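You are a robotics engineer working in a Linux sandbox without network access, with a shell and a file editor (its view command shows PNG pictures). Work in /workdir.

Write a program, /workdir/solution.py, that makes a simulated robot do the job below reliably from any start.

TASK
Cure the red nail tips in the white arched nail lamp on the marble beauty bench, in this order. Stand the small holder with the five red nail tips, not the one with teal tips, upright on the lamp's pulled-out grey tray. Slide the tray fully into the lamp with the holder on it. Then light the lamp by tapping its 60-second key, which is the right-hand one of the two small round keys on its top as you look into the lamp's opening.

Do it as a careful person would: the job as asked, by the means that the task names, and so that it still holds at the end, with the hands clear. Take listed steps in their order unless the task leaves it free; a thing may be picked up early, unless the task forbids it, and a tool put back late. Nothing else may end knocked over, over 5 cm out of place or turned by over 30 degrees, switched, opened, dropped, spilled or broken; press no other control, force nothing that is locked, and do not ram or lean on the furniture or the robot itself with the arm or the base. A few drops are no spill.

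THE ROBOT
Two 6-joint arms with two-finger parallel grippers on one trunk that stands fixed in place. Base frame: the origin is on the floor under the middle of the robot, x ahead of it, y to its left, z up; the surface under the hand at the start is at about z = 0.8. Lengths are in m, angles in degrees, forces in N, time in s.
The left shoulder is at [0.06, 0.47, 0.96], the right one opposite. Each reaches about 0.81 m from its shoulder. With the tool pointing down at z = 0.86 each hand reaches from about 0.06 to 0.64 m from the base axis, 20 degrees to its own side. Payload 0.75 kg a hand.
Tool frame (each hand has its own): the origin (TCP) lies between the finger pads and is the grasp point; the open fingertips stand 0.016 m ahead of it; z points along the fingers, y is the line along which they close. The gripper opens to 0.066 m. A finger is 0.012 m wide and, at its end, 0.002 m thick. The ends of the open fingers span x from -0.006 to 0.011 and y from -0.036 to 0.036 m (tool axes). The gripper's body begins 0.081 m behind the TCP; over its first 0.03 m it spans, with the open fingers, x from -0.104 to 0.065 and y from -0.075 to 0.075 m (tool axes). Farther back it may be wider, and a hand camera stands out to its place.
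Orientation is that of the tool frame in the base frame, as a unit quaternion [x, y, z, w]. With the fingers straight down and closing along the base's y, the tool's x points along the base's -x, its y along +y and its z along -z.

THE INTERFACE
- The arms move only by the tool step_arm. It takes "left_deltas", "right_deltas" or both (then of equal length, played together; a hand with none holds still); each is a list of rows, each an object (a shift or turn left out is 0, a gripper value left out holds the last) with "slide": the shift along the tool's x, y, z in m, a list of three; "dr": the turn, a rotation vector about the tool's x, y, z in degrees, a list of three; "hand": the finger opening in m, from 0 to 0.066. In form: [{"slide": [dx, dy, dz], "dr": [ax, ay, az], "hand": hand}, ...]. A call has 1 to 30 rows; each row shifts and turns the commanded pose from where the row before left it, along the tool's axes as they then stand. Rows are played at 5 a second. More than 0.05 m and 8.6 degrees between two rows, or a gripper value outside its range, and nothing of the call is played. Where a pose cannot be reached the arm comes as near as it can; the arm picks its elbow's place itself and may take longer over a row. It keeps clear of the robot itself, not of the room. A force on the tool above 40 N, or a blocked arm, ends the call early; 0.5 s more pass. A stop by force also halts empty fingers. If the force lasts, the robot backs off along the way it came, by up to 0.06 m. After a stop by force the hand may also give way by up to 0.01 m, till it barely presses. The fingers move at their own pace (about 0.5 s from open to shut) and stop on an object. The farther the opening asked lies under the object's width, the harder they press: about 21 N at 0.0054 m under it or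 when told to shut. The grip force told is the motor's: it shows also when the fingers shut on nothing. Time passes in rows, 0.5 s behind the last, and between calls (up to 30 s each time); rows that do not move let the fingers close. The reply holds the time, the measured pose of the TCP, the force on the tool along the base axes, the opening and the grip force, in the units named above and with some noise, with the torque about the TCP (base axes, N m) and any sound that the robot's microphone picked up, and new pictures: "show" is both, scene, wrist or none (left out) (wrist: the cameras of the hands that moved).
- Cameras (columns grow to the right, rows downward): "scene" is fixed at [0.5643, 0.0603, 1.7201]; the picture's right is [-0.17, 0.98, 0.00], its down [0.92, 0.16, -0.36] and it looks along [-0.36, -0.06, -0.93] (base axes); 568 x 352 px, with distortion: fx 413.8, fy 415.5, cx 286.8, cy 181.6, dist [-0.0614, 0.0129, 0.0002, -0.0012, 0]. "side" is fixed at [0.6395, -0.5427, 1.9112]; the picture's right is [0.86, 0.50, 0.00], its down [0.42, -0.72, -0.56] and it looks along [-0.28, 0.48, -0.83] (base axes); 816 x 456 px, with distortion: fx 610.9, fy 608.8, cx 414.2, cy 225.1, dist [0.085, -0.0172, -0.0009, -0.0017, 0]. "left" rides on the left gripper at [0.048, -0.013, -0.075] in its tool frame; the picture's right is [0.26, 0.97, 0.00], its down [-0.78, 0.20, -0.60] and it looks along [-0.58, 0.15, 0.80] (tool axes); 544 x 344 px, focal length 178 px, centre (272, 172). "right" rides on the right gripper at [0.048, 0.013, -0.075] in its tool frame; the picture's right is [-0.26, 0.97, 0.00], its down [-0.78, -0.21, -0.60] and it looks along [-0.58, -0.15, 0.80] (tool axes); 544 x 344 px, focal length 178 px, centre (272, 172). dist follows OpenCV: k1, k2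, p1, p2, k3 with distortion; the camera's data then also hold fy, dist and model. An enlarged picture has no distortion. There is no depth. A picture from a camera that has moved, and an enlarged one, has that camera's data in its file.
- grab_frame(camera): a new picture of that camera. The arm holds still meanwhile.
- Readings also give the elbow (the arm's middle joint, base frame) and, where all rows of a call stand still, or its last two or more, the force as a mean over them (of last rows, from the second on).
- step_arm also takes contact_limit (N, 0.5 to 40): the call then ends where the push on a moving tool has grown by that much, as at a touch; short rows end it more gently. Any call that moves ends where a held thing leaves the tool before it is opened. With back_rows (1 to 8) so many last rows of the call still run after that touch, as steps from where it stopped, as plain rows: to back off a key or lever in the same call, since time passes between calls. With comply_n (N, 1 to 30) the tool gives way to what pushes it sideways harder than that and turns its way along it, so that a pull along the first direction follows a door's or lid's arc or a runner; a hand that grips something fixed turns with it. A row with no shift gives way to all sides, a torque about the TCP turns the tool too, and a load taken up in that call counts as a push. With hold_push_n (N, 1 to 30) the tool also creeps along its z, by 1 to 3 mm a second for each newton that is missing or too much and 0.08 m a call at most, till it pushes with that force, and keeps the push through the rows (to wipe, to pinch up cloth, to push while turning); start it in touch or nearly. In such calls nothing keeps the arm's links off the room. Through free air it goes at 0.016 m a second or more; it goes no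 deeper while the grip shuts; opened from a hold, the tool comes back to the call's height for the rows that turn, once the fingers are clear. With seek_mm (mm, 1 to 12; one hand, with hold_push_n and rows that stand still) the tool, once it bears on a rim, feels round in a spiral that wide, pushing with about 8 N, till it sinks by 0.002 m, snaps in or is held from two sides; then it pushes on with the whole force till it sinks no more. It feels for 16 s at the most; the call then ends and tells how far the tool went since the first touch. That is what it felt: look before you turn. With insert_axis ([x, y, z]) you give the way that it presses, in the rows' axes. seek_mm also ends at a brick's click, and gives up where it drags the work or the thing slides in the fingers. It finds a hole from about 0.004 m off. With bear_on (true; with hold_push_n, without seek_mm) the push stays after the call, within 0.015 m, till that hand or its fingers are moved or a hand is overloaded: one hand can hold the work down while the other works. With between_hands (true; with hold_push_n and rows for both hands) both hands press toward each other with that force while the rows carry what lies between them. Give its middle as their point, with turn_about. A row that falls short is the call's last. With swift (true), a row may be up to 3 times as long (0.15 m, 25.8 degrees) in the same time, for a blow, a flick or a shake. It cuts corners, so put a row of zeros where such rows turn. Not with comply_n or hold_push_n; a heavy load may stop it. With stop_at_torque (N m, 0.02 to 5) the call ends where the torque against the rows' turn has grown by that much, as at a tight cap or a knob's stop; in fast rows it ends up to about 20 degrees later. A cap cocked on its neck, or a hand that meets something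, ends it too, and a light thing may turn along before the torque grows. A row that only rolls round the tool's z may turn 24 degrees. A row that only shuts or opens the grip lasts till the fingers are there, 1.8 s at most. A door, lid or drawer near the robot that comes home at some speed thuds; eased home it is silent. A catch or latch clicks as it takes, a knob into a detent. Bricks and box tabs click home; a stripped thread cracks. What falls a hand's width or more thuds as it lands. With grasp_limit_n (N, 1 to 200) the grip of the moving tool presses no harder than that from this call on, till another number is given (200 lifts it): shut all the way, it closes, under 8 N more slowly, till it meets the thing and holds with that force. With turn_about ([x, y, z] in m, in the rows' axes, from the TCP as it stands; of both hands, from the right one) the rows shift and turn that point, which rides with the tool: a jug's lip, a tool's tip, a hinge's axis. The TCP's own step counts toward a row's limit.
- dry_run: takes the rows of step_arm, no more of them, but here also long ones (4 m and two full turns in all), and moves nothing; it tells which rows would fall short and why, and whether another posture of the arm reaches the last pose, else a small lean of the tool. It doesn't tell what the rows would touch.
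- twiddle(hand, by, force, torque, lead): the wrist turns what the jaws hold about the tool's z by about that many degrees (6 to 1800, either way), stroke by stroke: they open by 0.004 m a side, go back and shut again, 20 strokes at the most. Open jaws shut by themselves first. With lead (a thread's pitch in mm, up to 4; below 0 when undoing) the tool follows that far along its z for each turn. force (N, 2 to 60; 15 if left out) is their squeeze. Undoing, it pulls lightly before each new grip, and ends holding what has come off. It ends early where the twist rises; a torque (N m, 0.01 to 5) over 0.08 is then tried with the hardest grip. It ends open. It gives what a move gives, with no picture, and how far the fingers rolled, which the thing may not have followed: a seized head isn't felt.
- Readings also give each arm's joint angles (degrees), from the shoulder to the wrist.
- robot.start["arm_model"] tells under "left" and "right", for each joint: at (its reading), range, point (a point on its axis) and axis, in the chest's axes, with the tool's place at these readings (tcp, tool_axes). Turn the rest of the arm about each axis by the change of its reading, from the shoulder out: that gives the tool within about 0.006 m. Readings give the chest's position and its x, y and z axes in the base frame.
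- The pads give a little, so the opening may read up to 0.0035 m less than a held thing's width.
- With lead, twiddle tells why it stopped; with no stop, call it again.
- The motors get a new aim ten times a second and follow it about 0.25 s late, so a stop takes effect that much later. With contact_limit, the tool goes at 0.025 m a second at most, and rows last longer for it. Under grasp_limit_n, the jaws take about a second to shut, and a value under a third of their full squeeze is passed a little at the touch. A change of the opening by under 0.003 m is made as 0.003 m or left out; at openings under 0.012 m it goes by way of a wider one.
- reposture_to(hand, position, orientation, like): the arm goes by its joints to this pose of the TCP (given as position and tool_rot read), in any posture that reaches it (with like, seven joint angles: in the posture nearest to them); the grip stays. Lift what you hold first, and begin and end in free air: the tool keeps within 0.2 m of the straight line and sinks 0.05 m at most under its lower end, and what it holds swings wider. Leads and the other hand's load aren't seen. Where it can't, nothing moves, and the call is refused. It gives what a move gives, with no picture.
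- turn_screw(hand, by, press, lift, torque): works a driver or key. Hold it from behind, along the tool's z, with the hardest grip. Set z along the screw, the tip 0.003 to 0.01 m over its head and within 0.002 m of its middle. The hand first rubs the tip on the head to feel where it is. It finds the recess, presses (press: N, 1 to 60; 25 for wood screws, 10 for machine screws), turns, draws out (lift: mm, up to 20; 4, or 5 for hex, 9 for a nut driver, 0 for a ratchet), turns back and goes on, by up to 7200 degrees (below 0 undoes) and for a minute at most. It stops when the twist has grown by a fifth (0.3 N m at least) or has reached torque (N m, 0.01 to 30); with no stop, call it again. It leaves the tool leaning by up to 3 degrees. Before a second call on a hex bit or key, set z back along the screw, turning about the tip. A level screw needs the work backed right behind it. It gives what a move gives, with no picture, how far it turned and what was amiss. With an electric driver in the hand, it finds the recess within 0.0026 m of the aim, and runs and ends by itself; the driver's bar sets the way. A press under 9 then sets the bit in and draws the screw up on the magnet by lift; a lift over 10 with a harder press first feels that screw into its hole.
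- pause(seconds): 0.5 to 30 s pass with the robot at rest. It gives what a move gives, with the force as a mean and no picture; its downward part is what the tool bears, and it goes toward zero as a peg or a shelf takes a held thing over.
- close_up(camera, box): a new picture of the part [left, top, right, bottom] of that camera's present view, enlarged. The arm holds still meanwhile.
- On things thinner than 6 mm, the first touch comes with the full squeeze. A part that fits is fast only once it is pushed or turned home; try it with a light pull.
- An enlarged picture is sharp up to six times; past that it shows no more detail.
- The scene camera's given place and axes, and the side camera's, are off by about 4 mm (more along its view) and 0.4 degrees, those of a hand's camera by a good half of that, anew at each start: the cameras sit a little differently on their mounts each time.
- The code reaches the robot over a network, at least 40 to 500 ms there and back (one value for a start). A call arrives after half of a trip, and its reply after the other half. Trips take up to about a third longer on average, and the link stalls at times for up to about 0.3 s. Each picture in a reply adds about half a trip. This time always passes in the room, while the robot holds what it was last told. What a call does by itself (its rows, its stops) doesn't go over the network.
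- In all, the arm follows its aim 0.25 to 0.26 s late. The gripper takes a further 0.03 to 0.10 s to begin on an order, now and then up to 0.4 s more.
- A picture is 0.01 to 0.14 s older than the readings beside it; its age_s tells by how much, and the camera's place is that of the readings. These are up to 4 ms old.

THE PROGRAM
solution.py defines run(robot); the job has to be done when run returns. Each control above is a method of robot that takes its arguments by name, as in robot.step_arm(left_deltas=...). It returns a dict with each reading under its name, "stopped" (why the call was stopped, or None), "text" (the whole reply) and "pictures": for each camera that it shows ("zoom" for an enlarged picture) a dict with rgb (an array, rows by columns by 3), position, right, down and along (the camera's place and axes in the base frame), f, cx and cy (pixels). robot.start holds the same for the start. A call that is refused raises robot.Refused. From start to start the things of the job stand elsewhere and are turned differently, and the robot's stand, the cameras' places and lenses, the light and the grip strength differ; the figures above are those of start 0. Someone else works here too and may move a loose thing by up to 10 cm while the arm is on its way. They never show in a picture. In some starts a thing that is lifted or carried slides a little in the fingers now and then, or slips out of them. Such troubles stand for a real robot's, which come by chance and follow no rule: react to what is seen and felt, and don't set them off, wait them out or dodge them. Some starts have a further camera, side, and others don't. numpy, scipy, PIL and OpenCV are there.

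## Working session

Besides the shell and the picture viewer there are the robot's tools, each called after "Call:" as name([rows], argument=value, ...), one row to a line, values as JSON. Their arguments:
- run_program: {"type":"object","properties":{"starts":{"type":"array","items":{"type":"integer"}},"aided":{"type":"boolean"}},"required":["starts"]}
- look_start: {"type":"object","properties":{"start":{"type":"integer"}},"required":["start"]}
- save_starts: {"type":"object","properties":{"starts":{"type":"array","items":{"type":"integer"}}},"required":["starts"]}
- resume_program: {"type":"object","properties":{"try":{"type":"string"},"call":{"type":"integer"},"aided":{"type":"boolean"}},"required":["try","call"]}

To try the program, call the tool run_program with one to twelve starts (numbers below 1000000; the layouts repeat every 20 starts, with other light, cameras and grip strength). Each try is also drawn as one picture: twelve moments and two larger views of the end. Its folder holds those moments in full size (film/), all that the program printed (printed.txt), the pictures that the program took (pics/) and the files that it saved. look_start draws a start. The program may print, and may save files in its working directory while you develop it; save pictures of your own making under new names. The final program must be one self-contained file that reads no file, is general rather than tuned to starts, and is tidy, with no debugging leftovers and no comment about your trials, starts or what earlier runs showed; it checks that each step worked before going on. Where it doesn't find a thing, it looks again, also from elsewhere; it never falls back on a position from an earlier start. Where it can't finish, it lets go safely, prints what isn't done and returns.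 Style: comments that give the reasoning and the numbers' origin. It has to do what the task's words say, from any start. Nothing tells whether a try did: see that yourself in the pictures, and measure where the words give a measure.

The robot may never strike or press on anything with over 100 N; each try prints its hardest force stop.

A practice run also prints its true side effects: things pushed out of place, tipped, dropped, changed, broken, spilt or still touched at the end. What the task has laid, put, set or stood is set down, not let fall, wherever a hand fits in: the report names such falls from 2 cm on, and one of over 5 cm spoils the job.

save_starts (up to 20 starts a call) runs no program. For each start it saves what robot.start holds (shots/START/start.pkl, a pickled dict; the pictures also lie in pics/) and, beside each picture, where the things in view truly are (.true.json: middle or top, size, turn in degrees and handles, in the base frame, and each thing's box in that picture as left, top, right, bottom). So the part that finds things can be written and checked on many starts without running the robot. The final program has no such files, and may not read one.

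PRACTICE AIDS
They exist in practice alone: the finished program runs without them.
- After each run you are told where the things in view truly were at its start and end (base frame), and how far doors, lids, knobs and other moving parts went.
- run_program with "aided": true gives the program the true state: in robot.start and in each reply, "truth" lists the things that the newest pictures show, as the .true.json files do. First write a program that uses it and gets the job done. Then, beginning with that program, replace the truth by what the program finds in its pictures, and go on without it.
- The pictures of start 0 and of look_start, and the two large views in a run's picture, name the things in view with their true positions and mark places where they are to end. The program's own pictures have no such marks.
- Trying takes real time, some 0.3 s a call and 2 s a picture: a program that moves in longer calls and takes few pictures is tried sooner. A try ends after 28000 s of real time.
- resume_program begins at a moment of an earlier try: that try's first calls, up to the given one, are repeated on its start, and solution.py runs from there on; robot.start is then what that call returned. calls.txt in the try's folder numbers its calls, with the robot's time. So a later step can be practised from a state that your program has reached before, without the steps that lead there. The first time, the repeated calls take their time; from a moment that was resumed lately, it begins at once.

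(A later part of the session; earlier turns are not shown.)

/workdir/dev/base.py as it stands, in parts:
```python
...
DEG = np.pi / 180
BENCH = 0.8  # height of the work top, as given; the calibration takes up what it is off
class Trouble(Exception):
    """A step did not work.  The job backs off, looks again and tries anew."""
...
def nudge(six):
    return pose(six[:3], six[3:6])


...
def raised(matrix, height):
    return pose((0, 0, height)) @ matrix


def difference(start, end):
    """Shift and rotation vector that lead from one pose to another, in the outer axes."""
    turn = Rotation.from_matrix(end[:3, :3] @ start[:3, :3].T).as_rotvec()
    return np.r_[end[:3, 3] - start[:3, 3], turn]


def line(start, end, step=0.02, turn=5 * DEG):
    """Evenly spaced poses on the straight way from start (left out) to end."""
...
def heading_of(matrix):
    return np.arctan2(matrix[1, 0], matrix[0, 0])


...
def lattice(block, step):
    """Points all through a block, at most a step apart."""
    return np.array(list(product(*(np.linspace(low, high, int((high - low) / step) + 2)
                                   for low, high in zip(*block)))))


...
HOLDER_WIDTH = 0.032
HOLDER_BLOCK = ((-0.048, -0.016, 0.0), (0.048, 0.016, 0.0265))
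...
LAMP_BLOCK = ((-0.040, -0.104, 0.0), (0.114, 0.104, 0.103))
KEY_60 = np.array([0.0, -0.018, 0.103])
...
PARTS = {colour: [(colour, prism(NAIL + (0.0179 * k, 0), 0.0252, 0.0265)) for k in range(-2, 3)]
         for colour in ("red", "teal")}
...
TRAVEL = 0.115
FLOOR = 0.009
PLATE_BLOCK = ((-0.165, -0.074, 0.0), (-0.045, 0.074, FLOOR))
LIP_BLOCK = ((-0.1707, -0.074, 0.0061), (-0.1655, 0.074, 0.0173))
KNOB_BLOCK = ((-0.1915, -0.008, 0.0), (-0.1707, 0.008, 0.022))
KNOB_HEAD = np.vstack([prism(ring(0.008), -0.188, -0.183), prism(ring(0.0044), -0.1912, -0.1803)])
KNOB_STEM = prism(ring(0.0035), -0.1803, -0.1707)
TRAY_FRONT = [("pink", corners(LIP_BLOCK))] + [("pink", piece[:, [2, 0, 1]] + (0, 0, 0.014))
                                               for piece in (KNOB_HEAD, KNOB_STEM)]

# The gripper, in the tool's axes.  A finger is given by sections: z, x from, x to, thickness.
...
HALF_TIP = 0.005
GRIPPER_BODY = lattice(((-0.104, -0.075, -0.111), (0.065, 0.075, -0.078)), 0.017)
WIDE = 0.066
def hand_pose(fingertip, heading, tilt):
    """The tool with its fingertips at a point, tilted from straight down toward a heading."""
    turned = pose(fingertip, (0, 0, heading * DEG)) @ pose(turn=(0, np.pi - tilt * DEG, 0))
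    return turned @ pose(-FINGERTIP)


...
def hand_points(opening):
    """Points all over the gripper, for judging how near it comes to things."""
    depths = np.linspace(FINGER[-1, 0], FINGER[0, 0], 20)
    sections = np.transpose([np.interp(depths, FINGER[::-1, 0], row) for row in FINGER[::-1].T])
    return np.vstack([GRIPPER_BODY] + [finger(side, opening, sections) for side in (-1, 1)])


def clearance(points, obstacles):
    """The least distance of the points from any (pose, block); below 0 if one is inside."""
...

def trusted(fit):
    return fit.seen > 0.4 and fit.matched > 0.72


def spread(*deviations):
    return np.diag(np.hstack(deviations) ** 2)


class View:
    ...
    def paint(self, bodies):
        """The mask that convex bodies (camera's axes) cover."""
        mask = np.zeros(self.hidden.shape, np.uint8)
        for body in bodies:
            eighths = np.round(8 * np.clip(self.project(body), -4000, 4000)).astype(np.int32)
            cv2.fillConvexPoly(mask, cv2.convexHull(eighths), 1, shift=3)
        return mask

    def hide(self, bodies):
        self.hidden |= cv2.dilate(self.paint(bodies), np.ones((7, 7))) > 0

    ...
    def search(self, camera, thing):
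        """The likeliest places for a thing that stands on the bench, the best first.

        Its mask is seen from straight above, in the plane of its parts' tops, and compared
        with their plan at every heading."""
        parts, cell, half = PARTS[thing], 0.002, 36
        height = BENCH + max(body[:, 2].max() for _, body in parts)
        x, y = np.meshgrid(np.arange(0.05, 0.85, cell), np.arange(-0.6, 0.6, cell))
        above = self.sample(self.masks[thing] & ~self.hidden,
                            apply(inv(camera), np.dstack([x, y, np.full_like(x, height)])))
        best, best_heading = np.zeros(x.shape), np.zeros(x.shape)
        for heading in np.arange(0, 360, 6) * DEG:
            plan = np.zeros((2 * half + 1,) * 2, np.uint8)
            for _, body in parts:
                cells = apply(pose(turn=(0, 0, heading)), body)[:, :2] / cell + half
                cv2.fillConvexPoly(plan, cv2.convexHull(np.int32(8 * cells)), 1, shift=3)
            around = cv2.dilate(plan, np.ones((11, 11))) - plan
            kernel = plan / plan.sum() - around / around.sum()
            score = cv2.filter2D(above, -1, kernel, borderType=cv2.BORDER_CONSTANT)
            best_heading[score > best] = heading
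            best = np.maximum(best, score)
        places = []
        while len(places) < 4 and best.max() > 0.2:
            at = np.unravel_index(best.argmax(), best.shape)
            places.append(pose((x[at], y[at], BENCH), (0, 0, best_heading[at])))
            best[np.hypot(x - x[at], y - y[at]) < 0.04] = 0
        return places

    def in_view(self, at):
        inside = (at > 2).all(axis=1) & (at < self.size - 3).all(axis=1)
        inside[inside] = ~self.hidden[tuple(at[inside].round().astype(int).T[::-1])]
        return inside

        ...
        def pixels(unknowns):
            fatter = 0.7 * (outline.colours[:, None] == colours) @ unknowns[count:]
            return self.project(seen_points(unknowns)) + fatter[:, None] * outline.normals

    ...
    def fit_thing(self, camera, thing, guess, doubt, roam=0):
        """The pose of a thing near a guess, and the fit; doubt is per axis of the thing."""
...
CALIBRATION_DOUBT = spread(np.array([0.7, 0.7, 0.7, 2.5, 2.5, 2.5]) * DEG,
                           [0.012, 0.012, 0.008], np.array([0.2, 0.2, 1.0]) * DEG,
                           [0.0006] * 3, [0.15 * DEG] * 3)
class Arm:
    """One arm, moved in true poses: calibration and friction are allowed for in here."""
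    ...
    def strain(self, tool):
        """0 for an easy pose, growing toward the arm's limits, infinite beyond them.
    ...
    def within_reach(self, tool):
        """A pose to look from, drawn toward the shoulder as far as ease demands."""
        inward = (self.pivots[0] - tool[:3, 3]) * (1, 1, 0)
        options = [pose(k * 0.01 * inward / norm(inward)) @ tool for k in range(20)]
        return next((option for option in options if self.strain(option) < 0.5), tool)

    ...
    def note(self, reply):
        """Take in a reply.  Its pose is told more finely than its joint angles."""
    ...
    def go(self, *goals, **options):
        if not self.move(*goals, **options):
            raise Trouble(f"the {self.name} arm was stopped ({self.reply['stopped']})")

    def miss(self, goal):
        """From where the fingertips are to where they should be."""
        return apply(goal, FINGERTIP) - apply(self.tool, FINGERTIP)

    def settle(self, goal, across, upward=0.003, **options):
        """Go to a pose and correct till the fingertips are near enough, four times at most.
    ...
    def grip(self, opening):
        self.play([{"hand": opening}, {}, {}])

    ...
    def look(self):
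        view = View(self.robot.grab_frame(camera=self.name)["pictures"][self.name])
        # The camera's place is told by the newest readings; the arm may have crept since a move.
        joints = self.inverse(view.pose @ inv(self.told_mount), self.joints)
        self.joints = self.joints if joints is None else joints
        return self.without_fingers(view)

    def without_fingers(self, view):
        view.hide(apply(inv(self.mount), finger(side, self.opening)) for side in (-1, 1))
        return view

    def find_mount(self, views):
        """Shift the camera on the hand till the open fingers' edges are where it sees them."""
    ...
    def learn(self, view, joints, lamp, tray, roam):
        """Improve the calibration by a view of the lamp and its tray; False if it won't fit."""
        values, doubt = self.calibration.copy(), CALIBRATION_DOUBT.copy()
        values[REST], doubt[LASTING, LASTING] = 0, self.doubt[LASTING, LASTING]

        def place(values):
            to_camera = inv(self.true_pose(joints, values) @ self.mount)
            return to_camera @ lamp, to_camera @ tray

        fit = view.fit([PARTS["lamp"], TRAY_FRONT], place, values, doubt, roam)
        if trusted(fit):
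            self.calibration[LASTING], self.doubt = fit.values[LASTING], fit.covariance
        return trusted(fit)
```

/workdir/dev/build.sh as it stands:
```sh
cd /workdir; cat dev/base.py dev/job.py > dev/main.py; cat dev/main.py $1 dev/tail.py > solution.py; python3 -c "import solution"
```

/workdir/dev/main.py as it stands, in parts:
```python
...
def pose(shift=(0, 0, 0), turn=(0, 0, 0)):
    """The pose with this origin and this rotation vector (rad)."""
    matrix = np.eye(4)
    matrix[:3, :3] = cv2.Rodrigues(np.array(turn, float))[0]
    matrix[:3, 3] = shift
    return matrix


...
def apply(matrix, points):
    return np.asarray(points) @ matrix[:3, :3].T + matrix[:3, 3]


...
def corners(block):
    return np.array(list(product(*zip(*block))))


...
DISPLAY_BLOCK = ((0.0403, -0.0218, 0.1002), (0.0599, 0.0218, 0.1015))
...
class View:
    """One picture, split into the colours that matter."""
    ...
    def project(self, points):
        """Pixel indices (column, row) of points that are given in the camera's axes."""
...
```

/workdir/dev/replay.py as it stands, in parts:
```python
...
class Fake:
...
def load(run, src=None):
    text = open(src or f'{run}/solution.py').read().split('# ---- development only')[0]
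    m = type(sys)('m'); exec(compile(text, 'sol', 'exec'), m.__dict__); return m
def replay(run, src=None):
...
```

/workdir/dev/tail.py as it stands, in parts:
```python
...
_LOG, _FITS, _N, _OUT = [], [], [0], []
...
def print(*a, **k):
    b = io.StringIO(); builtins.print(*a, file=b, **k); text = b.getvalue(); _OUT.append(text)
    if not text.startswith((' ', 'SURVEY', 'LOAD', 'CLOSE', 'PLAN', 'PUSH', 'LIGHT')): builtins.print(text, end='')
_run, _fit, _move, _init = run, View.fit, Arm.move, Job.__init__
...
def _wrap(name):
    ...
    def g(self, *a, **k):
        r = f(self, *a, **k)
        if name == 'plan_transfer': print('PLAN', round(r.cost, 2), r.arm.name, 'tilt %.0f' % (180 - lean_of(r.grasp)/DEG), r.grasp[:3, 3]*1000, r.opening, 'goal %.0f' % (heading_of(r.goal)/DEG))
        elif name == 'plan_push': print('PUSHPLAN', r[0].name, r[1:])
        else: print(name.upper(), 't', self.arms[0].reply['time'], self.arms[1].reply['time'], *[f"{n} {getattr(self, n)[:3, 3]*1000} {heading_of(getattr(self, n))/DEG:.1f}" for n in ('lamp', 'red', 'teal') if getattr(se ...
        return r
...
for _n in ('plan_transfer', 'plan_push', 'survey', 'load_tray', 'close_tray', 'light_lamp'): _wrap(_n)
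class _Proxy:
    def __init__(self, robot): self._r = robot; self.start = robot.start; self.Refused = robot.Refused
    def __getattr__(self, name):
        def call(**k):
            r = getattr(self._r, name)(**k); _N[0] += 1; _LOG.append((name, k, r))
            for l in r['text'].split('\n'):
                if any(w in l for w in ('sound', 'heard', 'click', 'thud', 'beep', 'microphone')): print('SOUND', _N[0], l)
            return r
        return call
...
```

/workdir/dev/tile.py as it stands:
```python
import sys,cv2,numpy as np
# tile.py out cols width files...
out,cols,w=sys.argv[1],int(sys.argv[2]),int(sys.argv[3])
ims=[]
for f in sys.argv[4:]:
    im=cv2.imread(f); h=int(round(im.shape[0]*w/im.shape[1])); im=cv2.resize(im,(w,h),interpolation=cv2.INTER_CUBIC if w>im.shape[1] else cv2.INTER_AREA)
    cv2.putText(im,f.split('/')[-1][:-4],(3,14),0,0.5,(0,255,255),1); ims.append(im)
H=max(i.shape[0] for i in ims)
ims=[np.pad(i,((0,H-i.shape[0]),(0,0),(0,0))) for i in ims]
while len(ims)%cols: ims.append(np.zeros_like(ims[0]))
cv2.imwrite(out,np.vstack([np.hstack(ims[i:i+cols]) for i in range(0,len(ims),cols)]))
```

```bash
cd /workdir && python3 dev/tile.py dev/a.png 3 520 runs/010_start0/pics/{004_zoom,103_zoom,127_zoom,096_left,098_left,110_right,111_zoom,124_zoom,129_zoom}.png
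```

```text
(no output)
```

View /workdir/dev/a.png

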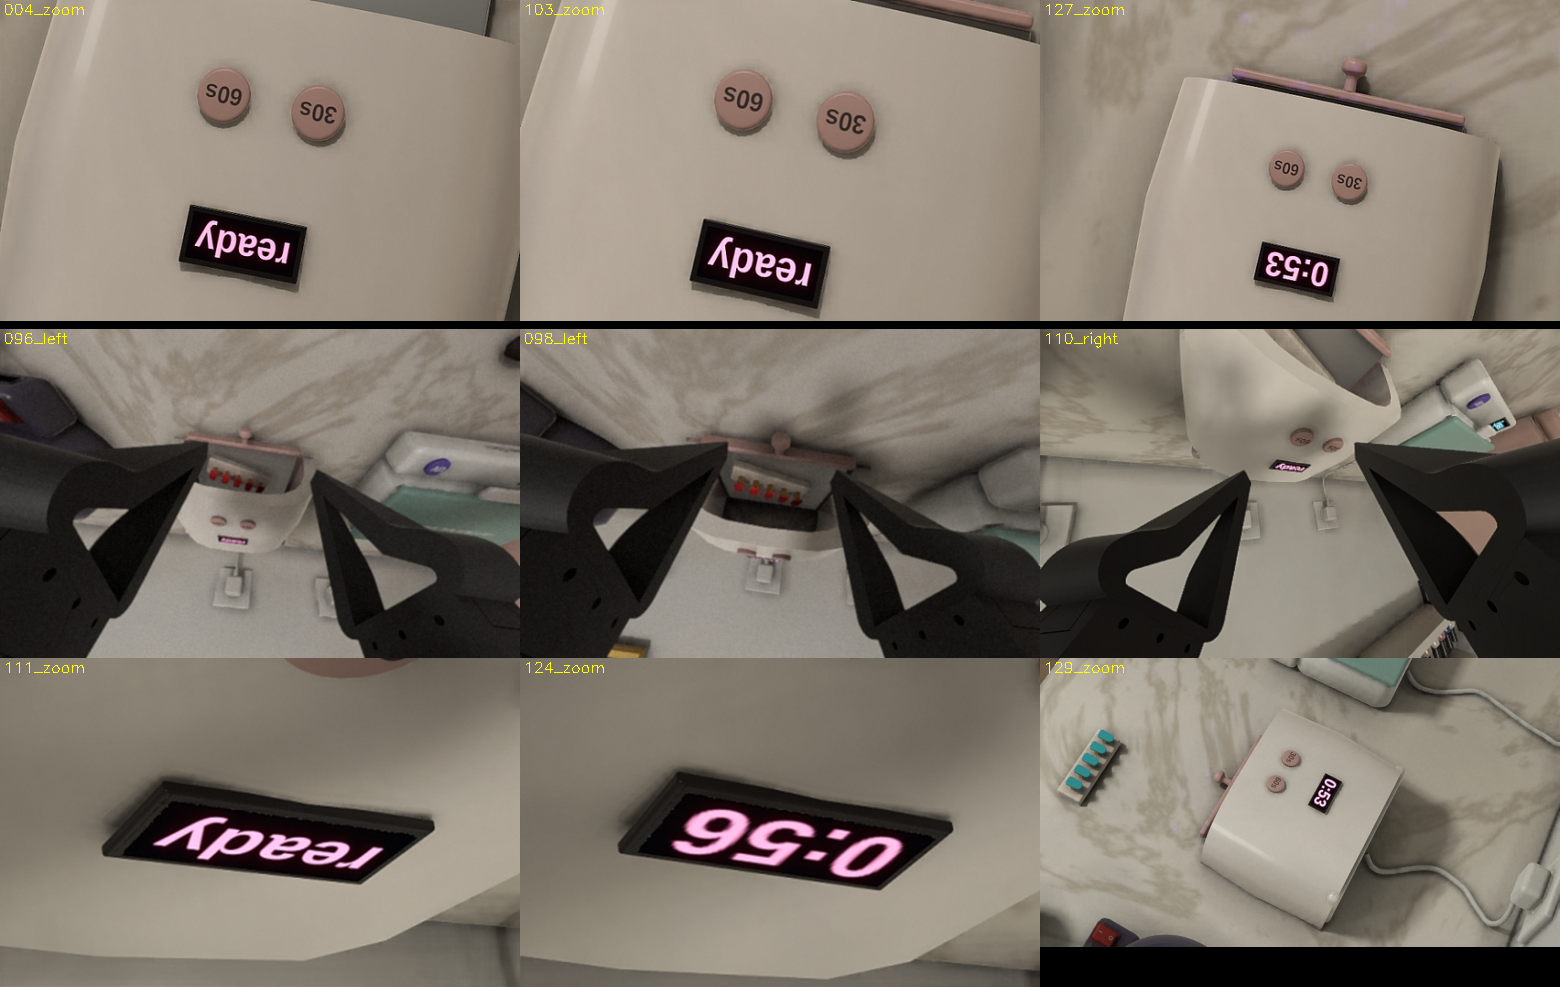

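```bash
cd /workdir && cat > dev/t16.py <<'EOF'
import sys, pickle, json, glob
sys.path.insert(0,'dev')
import numpy as np
from main import *
for s in range(20):
    st = pickle.load(open(f'shots/{s}/start.pkl','rb'))
    tr = json.load(open(glob.glob(f'shots/{s}/pics/*scene*.true.json')[0]))['things']
    L = [t for t in tr if t['name']=='nail lamp']
    if not L: print(s,'no lamp'); continue
    c = L[0]['centre']; lamp = pose((c[0]-0.037,c[1],0.8))
    out=[]
    for n in ('scene','side'):
        if n in st['pictures']:
            v = View(st['pictures'][n]); at = v.project(apply(inv(v.pose)@lamp, corners(DISPLAY_BLOCK)))
            out.append((n, np.round(v.pose[:3,3],2).tolist(), v.size.tolist(), at.min(0).round().tolist(), at.max(0).round().tolist()))
    print(s, c[:2], *out)
EOF
python3 dev/t16.py
```

```text
0 [0.567, -0.01] ('scene', [0.56, 0.06, 1.72], [568, 352], [235.0, 335.0], [260.0, 350.0]) ('side', [0.64, -0.54, 1.91], [816, 456], [524.0, 301.0], [543.0, 325.0])
1 [0.567, -0.06] ('scene', [0.57, -0.16, 1.7], [568, 352], [323.0, 324.0], [350.0, 345.0]) ('side', [0.22, 0.55, 1.47], [816, 456], [196.0, 267.0], [223.0, 289.0])
2 [0.567, -0.01] ('scene', [0.44, -0.03, 1.74], [568, 352], [316.0, 298.0], [340.0, 318.0]) ('side', [0.31, -0.6, 1.44], [816, 456], [596.0, 276.0], [621.0, 299.0])
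3 [0.567, -0.01] ('scene', [0.51, -0.11, 1.72], [568, 352], [336.0, 320.0], [361.0, 343.0]) ('side', [0.54, 0.63, 1.41], [816, 456], [189.0, 290.0], [209.0, 316.0])
4 [0.567, -0.01] ('scene', [0.22, 0.12, 1.78], [568, 352], [198.0, 95.0], [215.0, 113.0]) ('side', [0.58, 0.62, 1.42], [816, 456], [180.0, 305.0], [203.0, 332.0])
5 [0.617, -0.01] ('scene', [0.14, -0.14, 1.74], [568, 352], [397.0, 125.0], [419.0, 144.0]) ('side', [0.53, 0.61, 1.47], [816, 456], [179.0, 282.0], [197.0, 310.0])
6 [0.567, -0.01] ('scene', [0.04, 0.06, 1.76], [568, 352], [311.0, 103.0], [326.0, 109.0]) ('side', [0.56, -0.29, 1.64], [816, 456], [529.0, 366.0], [558.0, 403.0])
7 [0.567, -0.01] ('scene', [0.4, -0.08, 1.75], [568, 352], [373.0, 292.0], [397.0, 317.0]) ('side', [0.68, 0.53, 1.38], [816, 456], [201.0, 337.0], [231.0, 368.0])
8 [0.567, 0.04] ('scene', [0.47, -0.06, 1.73], [568, 352], [356.0, 305.0], [383.0, 329.0]) ('side', [0.41, 0.63, 1.48], [816, 456], [220.0, 272.0], [239.0, 298.0])
9 [0.617, -0.06] ('scene', [0.65, -0.06, 2.07], [568, 352], [275.0, 295.0], [293.0, 306.0]) ('side', [0.29, -0.66, 1.42], [816, 456], [591.0, 273.0], [618.0, 296.0])
10 [0.567, -0.01] ('scene', [0.52, -0.02, 1.74], [568, 352], [283.0, 330.0], [306.0, 343.0]) ('side', [0.57, -0.65, 1.85], [816, 456], [517.0, 262.0], [532.0, 285.0])
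11 [0.567, -0.06] ('scene', [0.5, -0.15, 1.73], [568, 352], [337.0, 320.0], [362.0, 342.0]) ('side', [0.54, 0.52, 1.47], [816, 456], [192.0, 310.0], [214.0, 339.0])
12 [0.617, -0.06] ('scene', [0.44, -0.1, 1.78], [568, 352], [342.0, 294.0], [362.0, 313.0]) ('side', [0.58, 0.52, 1.51], [816, 456], [173.0, 307.0], [196.0, 337.0])
13 [0.567, -0.01] ('scene', [0.4, -0.02, 1.77], [568, 352], [288.0, 300.0], [307.0, 311.0]) ('side', [0.61, -0.65, 1.87], [816, 456], [544.0, 275.0], [562.0, 297.0])
14 [0.567, -0.06] ('scene', [0.35, -0.24, 1.76], [568, 352], [416.0, 214.0], [430.0, 239.0]) ('side', [-0.26, -0.47, 1.92], [816, 456], [485.0, 197.0], [507.0, 211.0])
15 [0.567, -0.06] ('scene', [0.44, 0.05, 1.75], [568, 352], [179.0, 305.0], [205.0, 328.0]) ('side', [0.18, -0.53, 1.59], [816, 456], [596.0, 247.0], [622.0, 273.0])
16 [0.617, 0.04] ('scene', [0.1, 0.2, 1.69], [568, 352], [232.0, 120.0], [251.0, 132.0]) ('side', [0.47, -0.53, 1.44], [816, 456], [603.0, 285.0], [624.0, 313.0])
17 [0.567, 0.04] ('scene', [0.49, 0.03, 1.73], [568, 352], [291.0, 316.0], [316.0, 333.0]) ('side', [0.51, 0.69, 1.36], [816, 456], [206.0, 295.0], [224.0, 320.0])
18 [0.567, -0.06] ('scene', [0.25, -0.13, 1.78], [568, 352], [422.0, 152.0], [439.0, 176.0]) ('side', [0.49, 0.49, 1.55], [816, 456], [231.0, 269.0], [249.0, 297.0])
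19 [0.567, -0.01] ('scene', [0.15, 0.02, 1.78], [568, 352], [276.0, 89.0], [291.0, 97.0]) ('side', [0.65, -0.47, 1.52], [816, 456], [558.0, 313.0], [587.0, 347.0])
```

```bash
cd /workdir && cat > dev/t17.py <<'EOF'
import sys; sys.path.insert(0,'dev')
import numpy as np, replay
np.set_printoptions(precision=1, suppress=True)
for run in ('runs/009_start0','runs/010_start0'):
    m = replay.load(run); calls=[]
    import pickle, io, contextlib
    log = pickle.load(open(f'{run}/log.pkl','rb')); fake = replay.Fake(log)
    ft = m.View.fit_thing
    def g(self, camera, thing, guess, doubt, roam=0):
        if thing=='red' and self.picture['f']<200: calls.append((self, camera, guess, doubt, roam))
        return ft(self, camera, thing, guess, doubt, roam)
    m.View.fit_thing = g
    try:
        with contextlib.redirect_stdout(io.StringIO()): m.run(fake)
    except replay.End: pass
    for v, camera, guess, doubt, roam in calls:
        out=[]
        for lim, t in ((0.2,0.6),(0.1,0.6),(0.05,0.6),(0.05,0.45)):
            v.masks['red'] = (v.tint>t)&(v.light>lim)&(v.rgb[...,0]>1.5*v.rgb[...,2])
            f, fit = ft(v, camera, 'red', guess, doubt, roam)
            out.append(f"{fit.matched:.2f} {fit.values[:3]*1000}")
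        print(roam, *out)
EOF
python3 dev/t17.py; python3 dev/tile.py dev/a.png 2 780 runs/010_start0/fit011.jpg runs/010_start0/fit012.jpg
```

```text
Traceback (most recent call last):
  File "/workdir/dev/t17.py", line 8, in <module>
    ft = m.View.fit_thing
         ^^^^^^^^^^^^^^^^
AttributeError: type object 'View' has no attribute 'fit_thing'
```

View /workdir/dev/a.png

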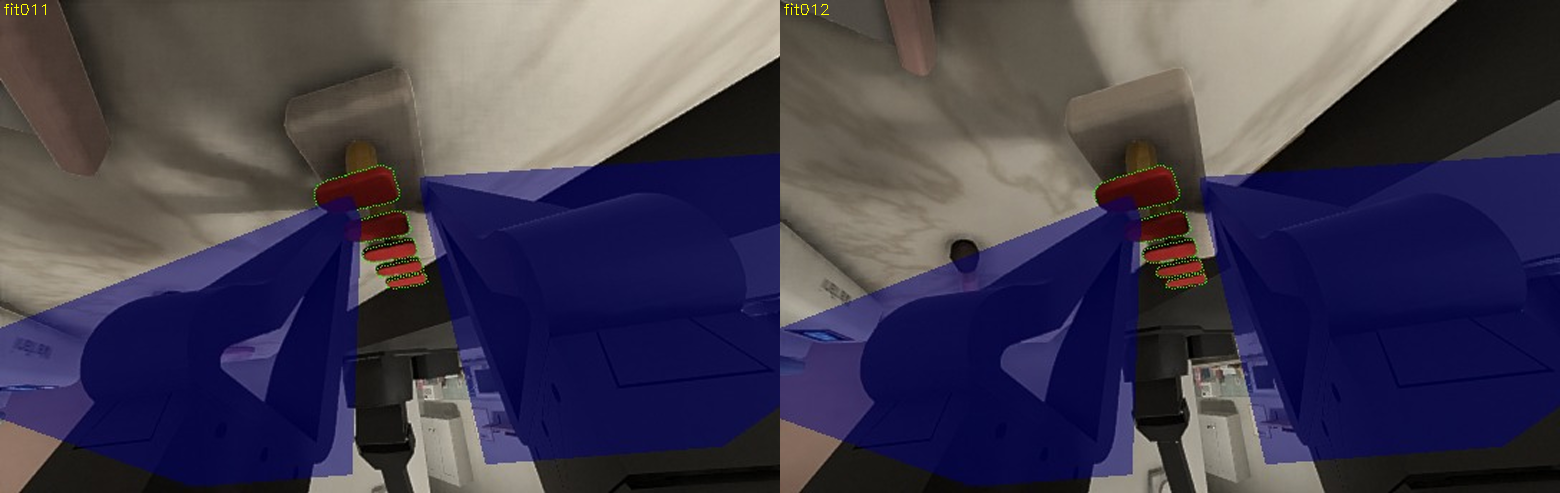

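```bash
cd /workdir && sed -i "s#('runs/009_start0','runs/010_start0')#sys.argv[1:]#" dev/t17.py && python3 dev/t17.py runs/010_start0
```

```text
25 1.00 [-0.6 -1.9  1.1] 1.00 [-0.6 -1.9  1.1] 1.00 [-0.6 -1.9  1.1] 1.00 [-0.6 -1.9  1.1]
25 1.00 [0.5 0.1 0.2] 1.00 [0.5 0.1 0.2] 1.00 [0.5 0.1 0.2] 0.97 [0.5 0.1 0.2]
25 0.95 [-0.5 -0.2 -0.7] 0.95 [-0.5 -0.2 -0.7] 0.95 [-0.5 -0.2 -0.7] 0.94 [-0.6 -0.1 -0.7]
0 0.83 [-0.3 -0.3 -0.2] 0.84 [-0.3 -0.3 -0.2] 0.84 [-0.3 -0.3 -0.2] 0.79 [-0.5 -0.2 -0.4]
0 0.75 [-0.4  0.2 -0.2] 0.75 [-0.4  0.2 -0.2] 0.75 [-0.4  0.2 -0.2] 0.76 [-0.3  0.1 -0.2]
0 0.85 [-0.3  0.  -0.5] 0.85 [-0.3  0.  -0.5] 0.85 [-0.3  0.  -0.5] 0.85 [-0.3  0.  -0.5]
0 0.86 [ 0.2 -0.   0. ] 0.86 [ 0.2 -0.   0. ] 0.86 [ 0.2 -0.   0. ] 0.85 [ 0.2 -0.   0. ]
0 0.88 [-0.1  0.1 -2.4] 0.87 [-0.1  0.1 -2.4] 0.87 [-0.1  0.1 -2.4] 0.85 [-0.1  0.1 -2.5]
25 0.95 [ 0.8 -0.7  0.6] 0.95 [ 0.8 -0.7  0.6] 0.95 [ 0.8 -0.7  0.6] 0.94 [ 0.8 -0.7  0.6]
25 0.96 [ 1.8 -2.  -1.5] 0.96 [ 1.8 -2.  -1.5] 0.96 [ 1.8 -2.  -1.5] 0.96 [ 1.8 -2.  -1.4]
```

```bash
cd /workdir && cp dev/job.py dev/job_v2.py && cp dev/base.py dev/base_v2.py && python3 - <<'EOF'
import re
b = open('dev/base.py').read()
b = b.replace('''TRAY_FRONT = [("pink", corners(LIP_BLOCK))] + [("pink", piece[:, [2, 0, 1]] + (0, 0, 0.014))
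                                               for piece in (KNOB_HEAD, KNOB_STEM)]
''','''PARTS["tray"] = [("pink", corners(LIP_BLOCK))] + [("pink", piece[:, [2, 0, 1]] + (0, 0, 0.014))
                                                  for piece in (KNOB_HEAD, KNOB_STEM)]
EXTENT = {thing: np.vstack([body for _, body in parts]) for thing, parts in PARTS.items()}
''')
b = b.replace('[PARTS["lamp"], TRAY_FRONT]', '[PARTS["lamp"], PARTS["tray"]]')
b = b.replace('''        parts, cell, half = PARTS[thing], 0.002, 36
        height = BENCH + max(body[:, 2].max() for _, body in parts)
''','''        parts, cell, half = PARTS[thing], 0.002, 36
        height = BENCH + EXTENT[thing][:, 2].max()
''')
b = b.replace('''def trusted(fit):
    return fit.seen > 0.4 and fit.matched > 0.72
''','''def trusted(fit, least=0.72):
    """A right fit matches over 0.8 of its outline; a holder the wrong way round, about 0.6."""
    return fit.seen > 0.4 and fit.matched > least
''')
b = b.replace('''    def in_view(self, at):''','''    def cover(self, thing, place):
        """How well a thing's colour fills it at a pose (camera's axes), in pixels."""
        colour = PARTS[thing][0][0]
        drawn = (self.paint(apply(place, body) for _, body in PARTS[thing]) > 0) & ~self.hidden
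        return np.sum(self.masks[colour][drawn] - 0.5)

    def in_view(self, at):''')
open('dev/base.py','w').write(b)
EOF
cat > dev/job.py <<'EOF'


# --------------------------------------------------------------------------- the job

# The fingertips take the holder's 9 mm high base from just above the bench.  It is carried
# with its underside 13 mm over the other holder's tips, and no higher, in case it slips.
GRIP_HEIGHT = 0.002
CARRY_HEIGHT = 0.040
# Where the holder is to stand: a little ahead of the middle of the tray (x = -0.105), which
# keeps the gripper's body off the lamp's face.
STAND_X = -0.117
# Up to this slide the tray is still out: the arch hides nothing that stands on it.
STILL_OUT = 0.02
# A thing's doubt along its own axes and about them: seen from afar, seen from the hand while
# it stands or leans on something, and in the hand while it sits fast or after it has slid.
ROUGH_DOUBT = [0.006, 0.006, 0.003, 2 * DEG, 2 * DEG, 6 * DEG]
CLOSE_DOUBTS = ([0.008, 0.008, 0.004, 1 * DEG, 3 * DEG, 5 * DEG],
                [0.008, 0.008, 0.010, 12 * DEG, 12 * DEG, 6 * DEG])
HELD_DOUBTS = ([0.005, 0.001, 0.004, 1.5 * DEG, 8 * DEG, 1.5 * DEG],
               [0.015, 0.001, 0.008, 1.5 * DEG, 15 * DEG, 1.5 * DEG])
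# From these the lamp is seen with the wrist turned three ways, which tells its offsets
# apart: fingertips in the lamp's axes, heading and tilt, for the left arm.
CALIBRATION_VIEWS = [((-0.23, 0.00, 0.15), -5, 8), ((-0.19, 0.05, 0.12), -40, 15),
                     ((-0.13, 0.07, 0.12), -85, 15)]

Transfer = namedtuple("Transfer", "cost arm grasp opening goal")


def crowding(room, enough):
    """The cost of having only so much room; none if it is enough, infinite at a touch."""
    return np.inf if room <= 0 else 6 * max(0, 1 - room / enough) ** 2


def apart(first, second):
    return norm((first - second)[:3, 3])


def stood(thing, place, camera, height):
    """A thing upright at a height, with its top on the same line of sight as at a pose."""
    top, eye = np.array([0, 0, EXTENT[thing][:, 2].max()]), camera[:3, 3]
    ray = apply(place, top) - eye
    return pose(eye + ray * (height + top[2] - eye[2]) / ray[2] - top, (0, 0, heading_of(place)))


class Job:
    def __init__(self, robot):
        self.robot = robot
        self.arms = [Arm(robot, "left"), Arm(robot, "right")]
        self.lamp = self.red = self.teal = None
        self.slide = 0.0  # how far the tray is in
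        self.carrier = self.grasp = None  # the arm that has the holder, and how
        self.loaded = self.lit = False
        self.taps = 0

    @property
    def tray(self):
        return self.lamp @ pose((self.slide, 0, 0))

    @property
    def closed(self):
        """The pictures tell the slide to about a millimetre."""
        return self.slide > TRAVEL - 0.002

    # ---- finding things from afar

    def park(self):
        for arm in self.arms:
            arm.park()

    def fixed_views(self):
        for name in ("scene", "side"):
            if name in self.robot.start["pictures"]:
                view = View(self.robot.grab_frame(camera=name)["pictures"][name])
                yield name, view, view.pose

    def all_views(self):
        """Views of the cleared bench: the fixed cameras' first, then the hands' from above."""
        self.park()
        yield from self.fixed_views()
        for arm in self.arms:
            arm.grip(WIDE)
            for y in (0.15, 0.0):
                arm.go(arm.within_reach(hand_pose((0.33, y * arm.side, BENCH + 0.2), 0, 0)))
                yield arm.name, arm.look(), arm.camera
            arm.park()

    def close_up(self, name, view, camera, points):
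        """An enlarged view of the part of a picture that holds the points."""
        at = view.project(apply(inv(camera), points))
        low = np.clip(at.min(axis=0) - 12, 0, view.size - 24)
        high = np.clip(at.max(axis=0) + 12, low + 24, view.size)
        reply = self.robot.close_up(camera=name, box=[int(edge) for edge in (*low, *high)])
        return View(reply["pictures"]["zoom"])

    def over_tray(self, holder):
        return clearance([apply(holder, (0, 0, 0)) * (1, 1, 0) + (0, 0, BENCH + FLOOR / 2)],
                         [(self.tray, PLATE_BLOCK)]) < 0

    def find(self, thing, name, view, camera):
        """Try the likely places in a view, each in an enlarged picture.  Gives a pose or None."""
        for guess in view.search(camera, thing):
            turns, height = [0], BENCH
            if thing != "lamp":
                # The tips are not quite in the middle, so it matters which way round they are.
                turns.append(np.pi)
                height += FLOOR * self.over_tray(stood(thing, guess, camera, BENCH + FLOOR))
            guess = stood(thing, guess, camera, height)
            zoom = self.close_up(name, view, camera, apply(guess, EXTENT[thing]))
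            found, fit = max((zoom.fit_thing(camera, thing, guess @ pose(turn=(0, 0, turn)),
                                             ROUGH_DOUBT, 20) for turn in turns),
                             key=lambda result: result[1].matched)
            if trusted(fit):
                # From this far off, height and lean are better taken from what it stands on.
                return stood(thing, found, camera, height)
        return None

    def look_for(self, thing, views):
        """A thing's pose by the first of the views that shows it, or None."""
        for view in views:
            place = self.find(thing, *view)
            if place is not None:
                return place
        return None

    def find_lamp(self, name, view, camera):
        """Find the lamp and, in the same view so that its errors cancel, the tray's slide."""
        lamp = self.find("lamp", name, view, camera)
        if lamp is None:
            return False
        trays = line(lamp @ pose((-0.002, 0, 0)), lamp @ pose((TRAVEL, 0, 0)), 0.002)
        zoom = self.close_up(name, view, camera,
                             np.vstack([apply(tray, EXTENT["tray"]) for tray in trays]))
        zoom.hide([apply(inv(camera) @ lamp, corners(LAMP_BLOCK))])
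        guess = max(trays, key=lambda tray: zoom.cover("tray", inv(camera) @ tray))
        tray, fit = zoom.fit_thing(camera, "tray", guess, [0.002, 0.002, 0.0003, 0.1 * DEG,
                                                           0.1 * DEG, 1 * DEG])
        if trusted(fit):
            self.lamp, self.slide = lamp, (inv(lamp) @ tray)[0, 3]
        return trusted(fit)

    def survey(self):
        """Find everything anew, since anything may have been moved, and see how the job stands."""
        if not any(self.find_lamp(*view) for view in self.all_views()):
            raise Trouble("the lamp is not found")
        self.teal = self.look_for("teal", self.all_views())
        # Under the arch the red holder is hidden; then it need only not be seen elsewhere.
        hidden = self.loaded and self.slide > STILL_OUT
        self.red = self.look_for("red", self.fixed_views() if hidden else self.all_views())
        self.park()
        if self.red is not None:
            self.loaded = self.stands_on_tray(self.red)
        elif not hidden:
            raise Trouble("the holder with the red tips is not found")

    def stands_on_tray(self, holder):
        """Whether all of a holder's foot is on the tray's floor, as nearly as pictures tell."""
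        foot = apply(inv(self.tray) @ holder, corners(HOLDER_BLOCK)[::2])[:, :2]
        low, high = np.array(PLATE_BLOCK)[:, :2]
        return bool((foot > low - 0.002).all() and (foot < high + 0.002).all())

    # ---- looking closely

    def calibrate(self, arm):
        if arm.calibrated:
            return
        arm.calibration, arm.doubt = np.zeros(18), CALIBRATION_DOUBT.copy()
        arm.grip(WIDE)
        looks = []
        for (x, y, z), heading, tilt in CALIBRATION_VIEWS:
            arm.go(arm.within_reach(
                self.lamp @ hand_pose((x, y * arm.side, z), heading * arm.side, tilt)))
            looks.append((arm.look(), arm.joints))
        arm.find_mount([view for view, _ in looks])
        good = 0
        for view, joints in looks:
            # 6 degrees and a centimetre are up to 45 pixels, till one view has been fitted.
            good += arm.learn(arm.without_fingers(view), joints, self.lamp, self.tray,
                              roam=12 if good else 45)
        if good < 2:
            raise Trouble(f"the {arm.name} hand's camera does not recognise the lamp")
        arm.calibrated = True

    def sight_holder(self, arm):
        """Take the red holder's pose as the hand sees it, if it is about where it was."""
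        view = arm.look()
        for doubt in CLOSE_DOUBTS:
            found, fit = view.fit_thing(arm.camera, "red", self.red, doubt, 25)
            if trusted(fit) and apart(found, self.red) < 0.015:
                self.red = found
                return
        raise Trouble("the holder is not where it was")

    def sight_lamp(self, arm):
        """Take the lamp's pose as the hand sees it, between the open fingers."""
        def place(values):
            lamp = inv(arm.camera) @ self.lamp @ nudge(values)
            return lamp, lamp @ pose((self.slide, 0, 0))

        arm.grip(WIDE)
        view = arm.look()
        doubt = spread(0.004, 0.004, 0.002, 0.2 * DEG, 0.2 * DEG, 1.5 * DEG)
        fit = view.fit([PARTS["lamp"], PARTS["tray"]], place, np.zeros(6), doubt, 10)
        if not trusted(fit):
            raise Trouble("the lamp is not where it was")
        self.lamp = self.lamp @ nudge(fit.values)
        return view

    # ---- step 1: the holder onto the tray

    def obstacles(self):
        """What the hand has to keep off, the floor that the red holder stands on excepted."""
        things = [(self.lamp, LAMP_BLOCK), (self.tray, LIP_BLOCK), (self.tray, KNOB_BLOCK)]
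        things += [] if self.over_tray(self.red) else [(self.tray, PLATE_BLOCK)]
        return things + ([] if self.teal is None else [(self.teal, HOLDER_BLOCK)])

    def plan_transfer(self):
        """Choose the arm, the grasp (in the holder's axes) and the holder's place on the tray.

        The fingers close across the holder.  They may tilt along it, which the arm needs to
        reach the tray; it ends across the tray, where it has the most room."""
        obstacles, plans = self.obstacles(), []
        load = lattice(HOLDER_BLOCK, 0.012)
        for arm, flip, tilt in product(self.arms, (0, 180), (0, 10, 20, 28, 36)):
            grasps = []
            for along, opening in product((0, -0.012, 0.012, -0.024, 0.024), (0.05, 0.044, 0.04)):
                height = GRIP_HEIGHT + HALF_TIP * np.sin(tilt * DEG)
                grasp = hand_pose((along, 0, height), flip, tilt)
                room = min(clearance(apply(self.red @ grasp, hand_points(opening)), obstacles),
                           (opening - HOLDER_WIDTH) / 2)
                grasps.append((crowding(room, 0.009) + 2500 * along ** 2, grasp, opening))
            cost, grasp, opening = min(grasps, key=lambda option: option[0])
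            pick = self.red @ grasp
            cost += tilt / 30 + arm.strain(pick) + arm.strain(raised(pick, 0.05))
            if np.isinf(cost):
                continue
            moving = np.vstack([hand_points(0.046), apply(inv(grasp), load)])
            for skew in (0, 15):
                heading = (skew - 90) * arm.side - flip
                goal = self.lamp @ pose((STAND_X, 0.004 * arm.side, FLOOR), (0, 0, heading * DEG))
                place = goal @ grasp
                above = raised(place, CARRY_HEIGHT - FLOOR)
                way = line(raised(pick, BENCH + CARRY_HEIGHT - self.red[2, 3]), above,
                           0.03, 15 * DEG)
                room = min(clearance(apply(point, moving), obstacles) for point in way)
                room = min(room, clearance(apply(place, GRIPPER_BODY), obstacles))
                total = cost + skew / 40 + 2 * arm.strain(above) + crowding(room, 0.014)
                plans.append(Transfer(total, arm, grasp, opening, goal))
        best = min(plans, key=lambda plan: plan.cost, default=None)
        if best is None or np.isinf(best.cost):
            raise Trouble("no arm can take the holder to the tray")
        return best

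    def pick_up(self, plan):
        arm = plan.arm

        def short_by(distance):
            return self.red @ plan.grasp @ pose((0, 0, -distance))

        arm.grip(plan.opening)
        # Come in along the fingers: the holder stays in view, and they sweep no new room.
        far = short_by(0.085)
        arm.go(raised(far, max(0, arm.tool[2, 3] - far[2, 3])), far)
        for distance in (0.065, 0.042):
            arm.go(short_by(distance))
            self.sight_holder(arm)
        arm.settle(short_by(0.034), across=0.002)
        arm.settle(short_by(0.012), across=0.002, step=0.005)
        self.sight_holder(arm)
        if norm(arm.miss(short_by(0.012))) > 0.007:
            raise Trouble("the holder has shifted")
        arm.go(short_by(0.003), step=0.004)
        arm.settle(short_by(0), across=0.0025, upward=0.0012, step=0.004)
        arm.grip(0.0)
        self.carrier, self.grasp = arm, inv(self.red) @ arm.tool
        if not (self.holds() and self.sight_grasp()):
            self.carrier = None
            arm.grip(plan.opening)
            raise Trouble("the fingers have not got the holder")

    def holds(self):
        """The pads give, so the opening may read 3.5 mm less than the holder's width."""
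        return HOLDER_WIDTH - 0.006 < self.carrier.opening < HOLDER_WIDTH + 0.004

    def sight_grasp(self):
        """See how the holder sits in the hand.  So near, its far tips merge and match less."""
        arm, view = self.carrier, self.carrier.look()
        guess = arm.tool @ inv(self.grasp)
        holder, fit = max((view.fit_thing(arm.camera, "red", guess, doubt, roam)
                           for doubt, roam in zip(HELD_DOUBTS, (0, 40))),
                          key=lambda result: result[1].matched)
        if trusted(fit, 0.55):
            self.grasp = inv(holder) @ arm.tool
        return trusted(fit, 0.55)

    def set_down(self, goal):
        """Carry the holder to a place, stand it there and draw the fingers back.

        It may slide in the fingers at any time, so each stretch is aimed by a new look."""
        arm = self.carrier
        holder = arm.tool @ inv(self.grasp)
        arm.go(raised(arm.tool, BENCH + CARRY_HEIGHT - holder[2, 3]), step=0.01)
        # Aimed 3 mm too deep at last, the soft arm puts it down with a few newtons.
        for height, step in ((BENCH + CARRY_HEIGHT - goal[2, 3], 0.015), (0.014, 0.006),
                             (0.004, 0.004), (-0.003, 0.003)):
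            if not self.holds():
                raise Trouble("the holder has slipped out")
            self.sight_grasp()
            arm.go(raised(goal, height) @ self.grasp, step=step)
        self.carrier = None
        arm.grip(0.048)
        arm.go(arm.tool @ pose((0, 0, -0.05)), step=0.01)

    def load_tray(self):
        if self.slide > STILL_OUT:
            raise Trouble("the tray is in without the holder")
        plan = self.plan_transfer()
        self.calibrate(plan.arm)
        self.pick_up(plan)
        self.set_down(plan.goal)

    def put_back(self):
        """If a step broke off with the holder in the hand, stand it where it was taken from."""
        if self.carrier is not None:
            self.carrier.note(self.robot.pause(seconds=0.5))
            if self.holds():
                self.set_down(self.red)
            self.carrier = None

    # ---- step 2: the tray into the lamp

    def push_pose(self, arm, y, slide, tilt):
        """Shut fingers against the lip's face; their leading corner is half way up it."""
        tip = (LIP_BLOCK[0][0] + slide - HALF_TIP * np.cos(tilt * DEG), y,
               0.0115 - HALF_TIP * np.sin(tilt * DEG))
        return self.lamp @ hand_pose(tip, -15 * arm.side, tilt)

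    def plan_push(self):
        """Choose the arm, the spot on the lip, and the tilts at the way's start and end."""
        others = [(self.lamp, LAMP_BLOCK)]
        others += [] if self.teal is None else [(self.teal, HOLDER_BLOCK)]
        hand, plans = hand_points(0), []
        for arm, y, first, last in product(self.arms, (-0.05, -0.036, -0.024, 0.024, 0.036, 0.05),
                                           (15, 28), (32, 42)):
            first = np.interp(self.slide, (0, TRAVEL), (first, last))
            start = self.push_pose(arm, y, self.slide - 0.008, first)
            end = self.push_pose(arm, y, TRAVEL, last)
            cost = arm.strain(start) + 2 * arm.strain(end) + 6 * abs(y) + (last - first) / 100
            if np.isfinite(cost):
                room = min(clearance(apply(point, hand), others) for point in line(start, end))
                room = min(room, clearance(apply(start, hand), others + [(self.tray, KNOB_BLOCK)]))
                plans.append((cost + crowding(room, 0.012), arm, y, first, last))
        best = min(plans, key=lambda plan: plan[0], default=[np.inf])
        if np.isinf(best[0]):
            raise Trouble("no arm can push the tray")
        return best[1:]

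    def watch_push(self, lamp_before):
        """See by the fixed cameras, as far as the hand lets them, that only the tray goes."""
        if self.slide < STILL_OUT:
            red = self.look_for("red", self.fixed_views())
            if red is not None and not self.stands_on_tray(red):
                raise Trouble("the holder is no longer well on the tray")
        else:
            lamp = self.look_for("lamp", self.fixed_views())
            if lamp is not None and apart(lamp, lamp_before) > 0.01:
                raise Trouble("the lamp gives way")

    def views_into_lamp(self, arm):
        arm.grip(WIDE)
        for y, z in ((0.0, 0.07), (0.02, 0.1)):
            arm.go(arm.within_reach(
                self.lamp @ hand_pose((-0.1, y * arm.side, z), -8 * arm.side, 30)))
            yield arm.name, arm.look(), arm.camera

    def close_tray(self):
        arm, y, first, last = self.plan_push()
        self.calibrate(arm)
        lamp_before = self.lamp
        arm.go(arm.within_reach(self.tray @ hand_pose((-0.21, 0, 0.125), -8 * arm.side, 15)))
        self.sight_lamp(arm)
        arm.grip(0.0)
        begin = self.slide - 0.008
        start = self.push_pose(arm, y, begin, first)
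        arm.go(raised(start, 0.07), raised(start, 0.04))
        arm.settle(raised(start, 0.03), across=0.002)
        arm.go(raised(start, 0.004), step=0.005)
        arm.settle(start, across=0.003, upward=0.002, step=0.004)
        # The lamp is light and slides once the tray is home: ease it over the last 8 mm, and
        # go only as far beyond as the pictures may be off.
        reached, end, watched = begin, TRAVEL + 0.0015, -np.inf
        for _ in range(18):
            if watched + 0.03 < reached < TRAVEL - 0.02:
                self.watch_push(lamp_before)
                watched = reached
            easing = reached > TRAVEL - 0.012
            slide = end if easing else min(reached + 0.018, TRAVEL - 0.008)
            goal = self.push_pose(arm, y, slide, np.interp(slide, (begin, TRAVEL), (first, last)))
            arm.go(goal, step=0.001 if easing else 0.004, pushing=True)
            reached = slide - arm.miss(goal) @ self.lamp[:3, 0]
            self.slide = np.clip(reached, self.slide, TRAVEL)
            if reached > TRAVEL - 0.001:
                break
        arm.go(raised(arm.tool @ pose((0, 0, -0.03)), 0.03))
        red = self.look_for("red", self.views_into_lamp(arm))
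        if red is None or not self.over_tray(red):
            raise Trouble("the holder is not seen in the lamp")

    # ---- step 3: the key

    def key_pose(self, arm, tilt):
        """The shut fingers' lowest corner on the key's middle, pointing from the shoulder."""
        outward = KEY_60 - apply(inv(self.lamp), arm.pivots[0])
        tool = hand_pose(KEY_60, np.arctan2(outward[1], outward[0]) / DEG, tilt)
        return self.lamp @ tool @ pose((-HALF_TIP, 0, 0))

    def counts_down(self, arm, view):
        """Whether the display's lettering changes within two seconds, as a running timer's does."""
        display = apply(self.lamp, corners(DISPLAY_BLOCK))
        before = self.close_up(arm.name, view, arm.camera, display)
        self.robot.pause(seconds=2)
        after = self.close_up(arm.name, view, arm.camera, display)
        # A stroke is some 10 pixels wide here; the erosion removes grain and the arm's creep.
        changed = np.abs(after.light - before.light) > 0.5
        return cv2.erode(changed.astype(np.uint8), np.ones((4, 4))).sum() > 20

    def tap(self, arm, key):
        """Press in small steps till the key clicks.

        The soft arm presses the harder the deeper it is aimed.  It starts 9 mm beyond the key's
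        top at most, and goes deeper only after taps that did not light the lamp."""
        arm.grip(0.0)
        arm.go(raised(key, 0.02))
        arm.settle(raised(key, 0.01), across=0.002, upward=0.005, step=0.004)
        way = -arm.miss(key)[2] + min(0.009 + 0.006 * self.taps, 0.021)
        self.taps += 1
        for _ in range(round(way / 0.003)):
            arm.go(raised(arm.tool, -0.003), step=0.002, pushing=True)
            if "click" in arm.reply["text"]:
                break
        arm.go(raised(key, 0.02))

    def light_lamp(self):
        def cost(arm, tilt):
            return (tilt / 40 + 2 * arm.strain(raised(self.key_pose(arm, tilt), 0.03))
                    + 0.2 * (not arm.calibrated))

        def outlook():
            return self.key_pose(arm, tilt) @ pose((0, 0, -0.05))

        arm, tilt = min(product(self.arms, (25, 32, 39, 46)), key=lambda option: cost(*option))
        self.calibrate(arm)
        arm.go(raised(outlook(), 0.03))
        for taps_left in (3, 2, 1, 0):
            arm.go(outlook())
            view = self.sight_lamp(arm)
            self.lit = self.taps > 0 and self.counts_down(arm, view)
            if self.lit:
                return
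            if taps_left:
                self.tap(arm, self.key_pose(arm, tilt))
        raise Trouble("the lamp does not light")

    # ---- the whole

    def next_step(self):
        self.put_back()
        self.survey()
        if not self.loaded:
            self.load_tray()
        elif not self.closed:
            self.close_tray()
        else:
            self.light_lamp()

    def undone(self):
        steps = {"the red tips are not on the tray": self.loaded,
                 "the tray is not fully in": self.closed, "the lamp is not lit": self.lit}
        return [step for step, done in steps.items() if not done]


def run(robot):
    job = Job(robot)
    # Three rounds do the job; the rest are for things that are moved or slip.
    for _ in range(10):
        try:
            job.next_step()
        except (Trouble, robot.Refused) as trouble:
            print(f"Looking again: {trouble}.")
        if job.lit:
            break
    for finish in (job.put_back, job.park):
        try:
            finish()
        except (Trouble, robot.Refused) as trouble:
            print(f"While clearing the hands: {trouble}.")
    if job.undone():
        print(f"Not done: {'; '.join(job.undone())}.")
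EOF
python3 - <<'EOF'
t = open('/workdir/dev/tail.py').read()
t = t.replace("""*[f"{n} {getattr(self, n)[:3, 3]*1000}""", """'slide %.1f' % (self.slide*1000), *[f"{n} {getattr(self, n)[:3, 3]*1000}""")
t = t.replace("if not text.startswith((' ', 'SURVEY', 'LOAD', 'CLOSE', 'PLAN', 'PUSH', 'LIGHT')): builtins.print(text, end='')",
 "if not text.startswith((' ', 'SURVEY', 'LOAD', 'CLOSE', 'PLAN', 'PUSH', 'LIGHT')): builtins.print(text, end='')")
t = t.replace("class _Proxy:", """_cd = Job.counts_down
def _dcd(self, arm, view):
    r = _cd(self, arm, view); a, b = [View(e[2]['pictures']['zoom']) for e in _LOG[-3::2]]
    print('  countdown', r, cv2.erode((np.abs(a.light-b.light) > 0.5).astype(np.uint8), np.ones((4, 4))).sum(), difference(a.pose, b.pose)*1000)
    return r
Job.counts_down = _dcd
class _Proxy:""")
open('/workdir/dev/tail.py','w').write(t)
EOF
sh dev/build.sh && echo built
```

```text
built
```

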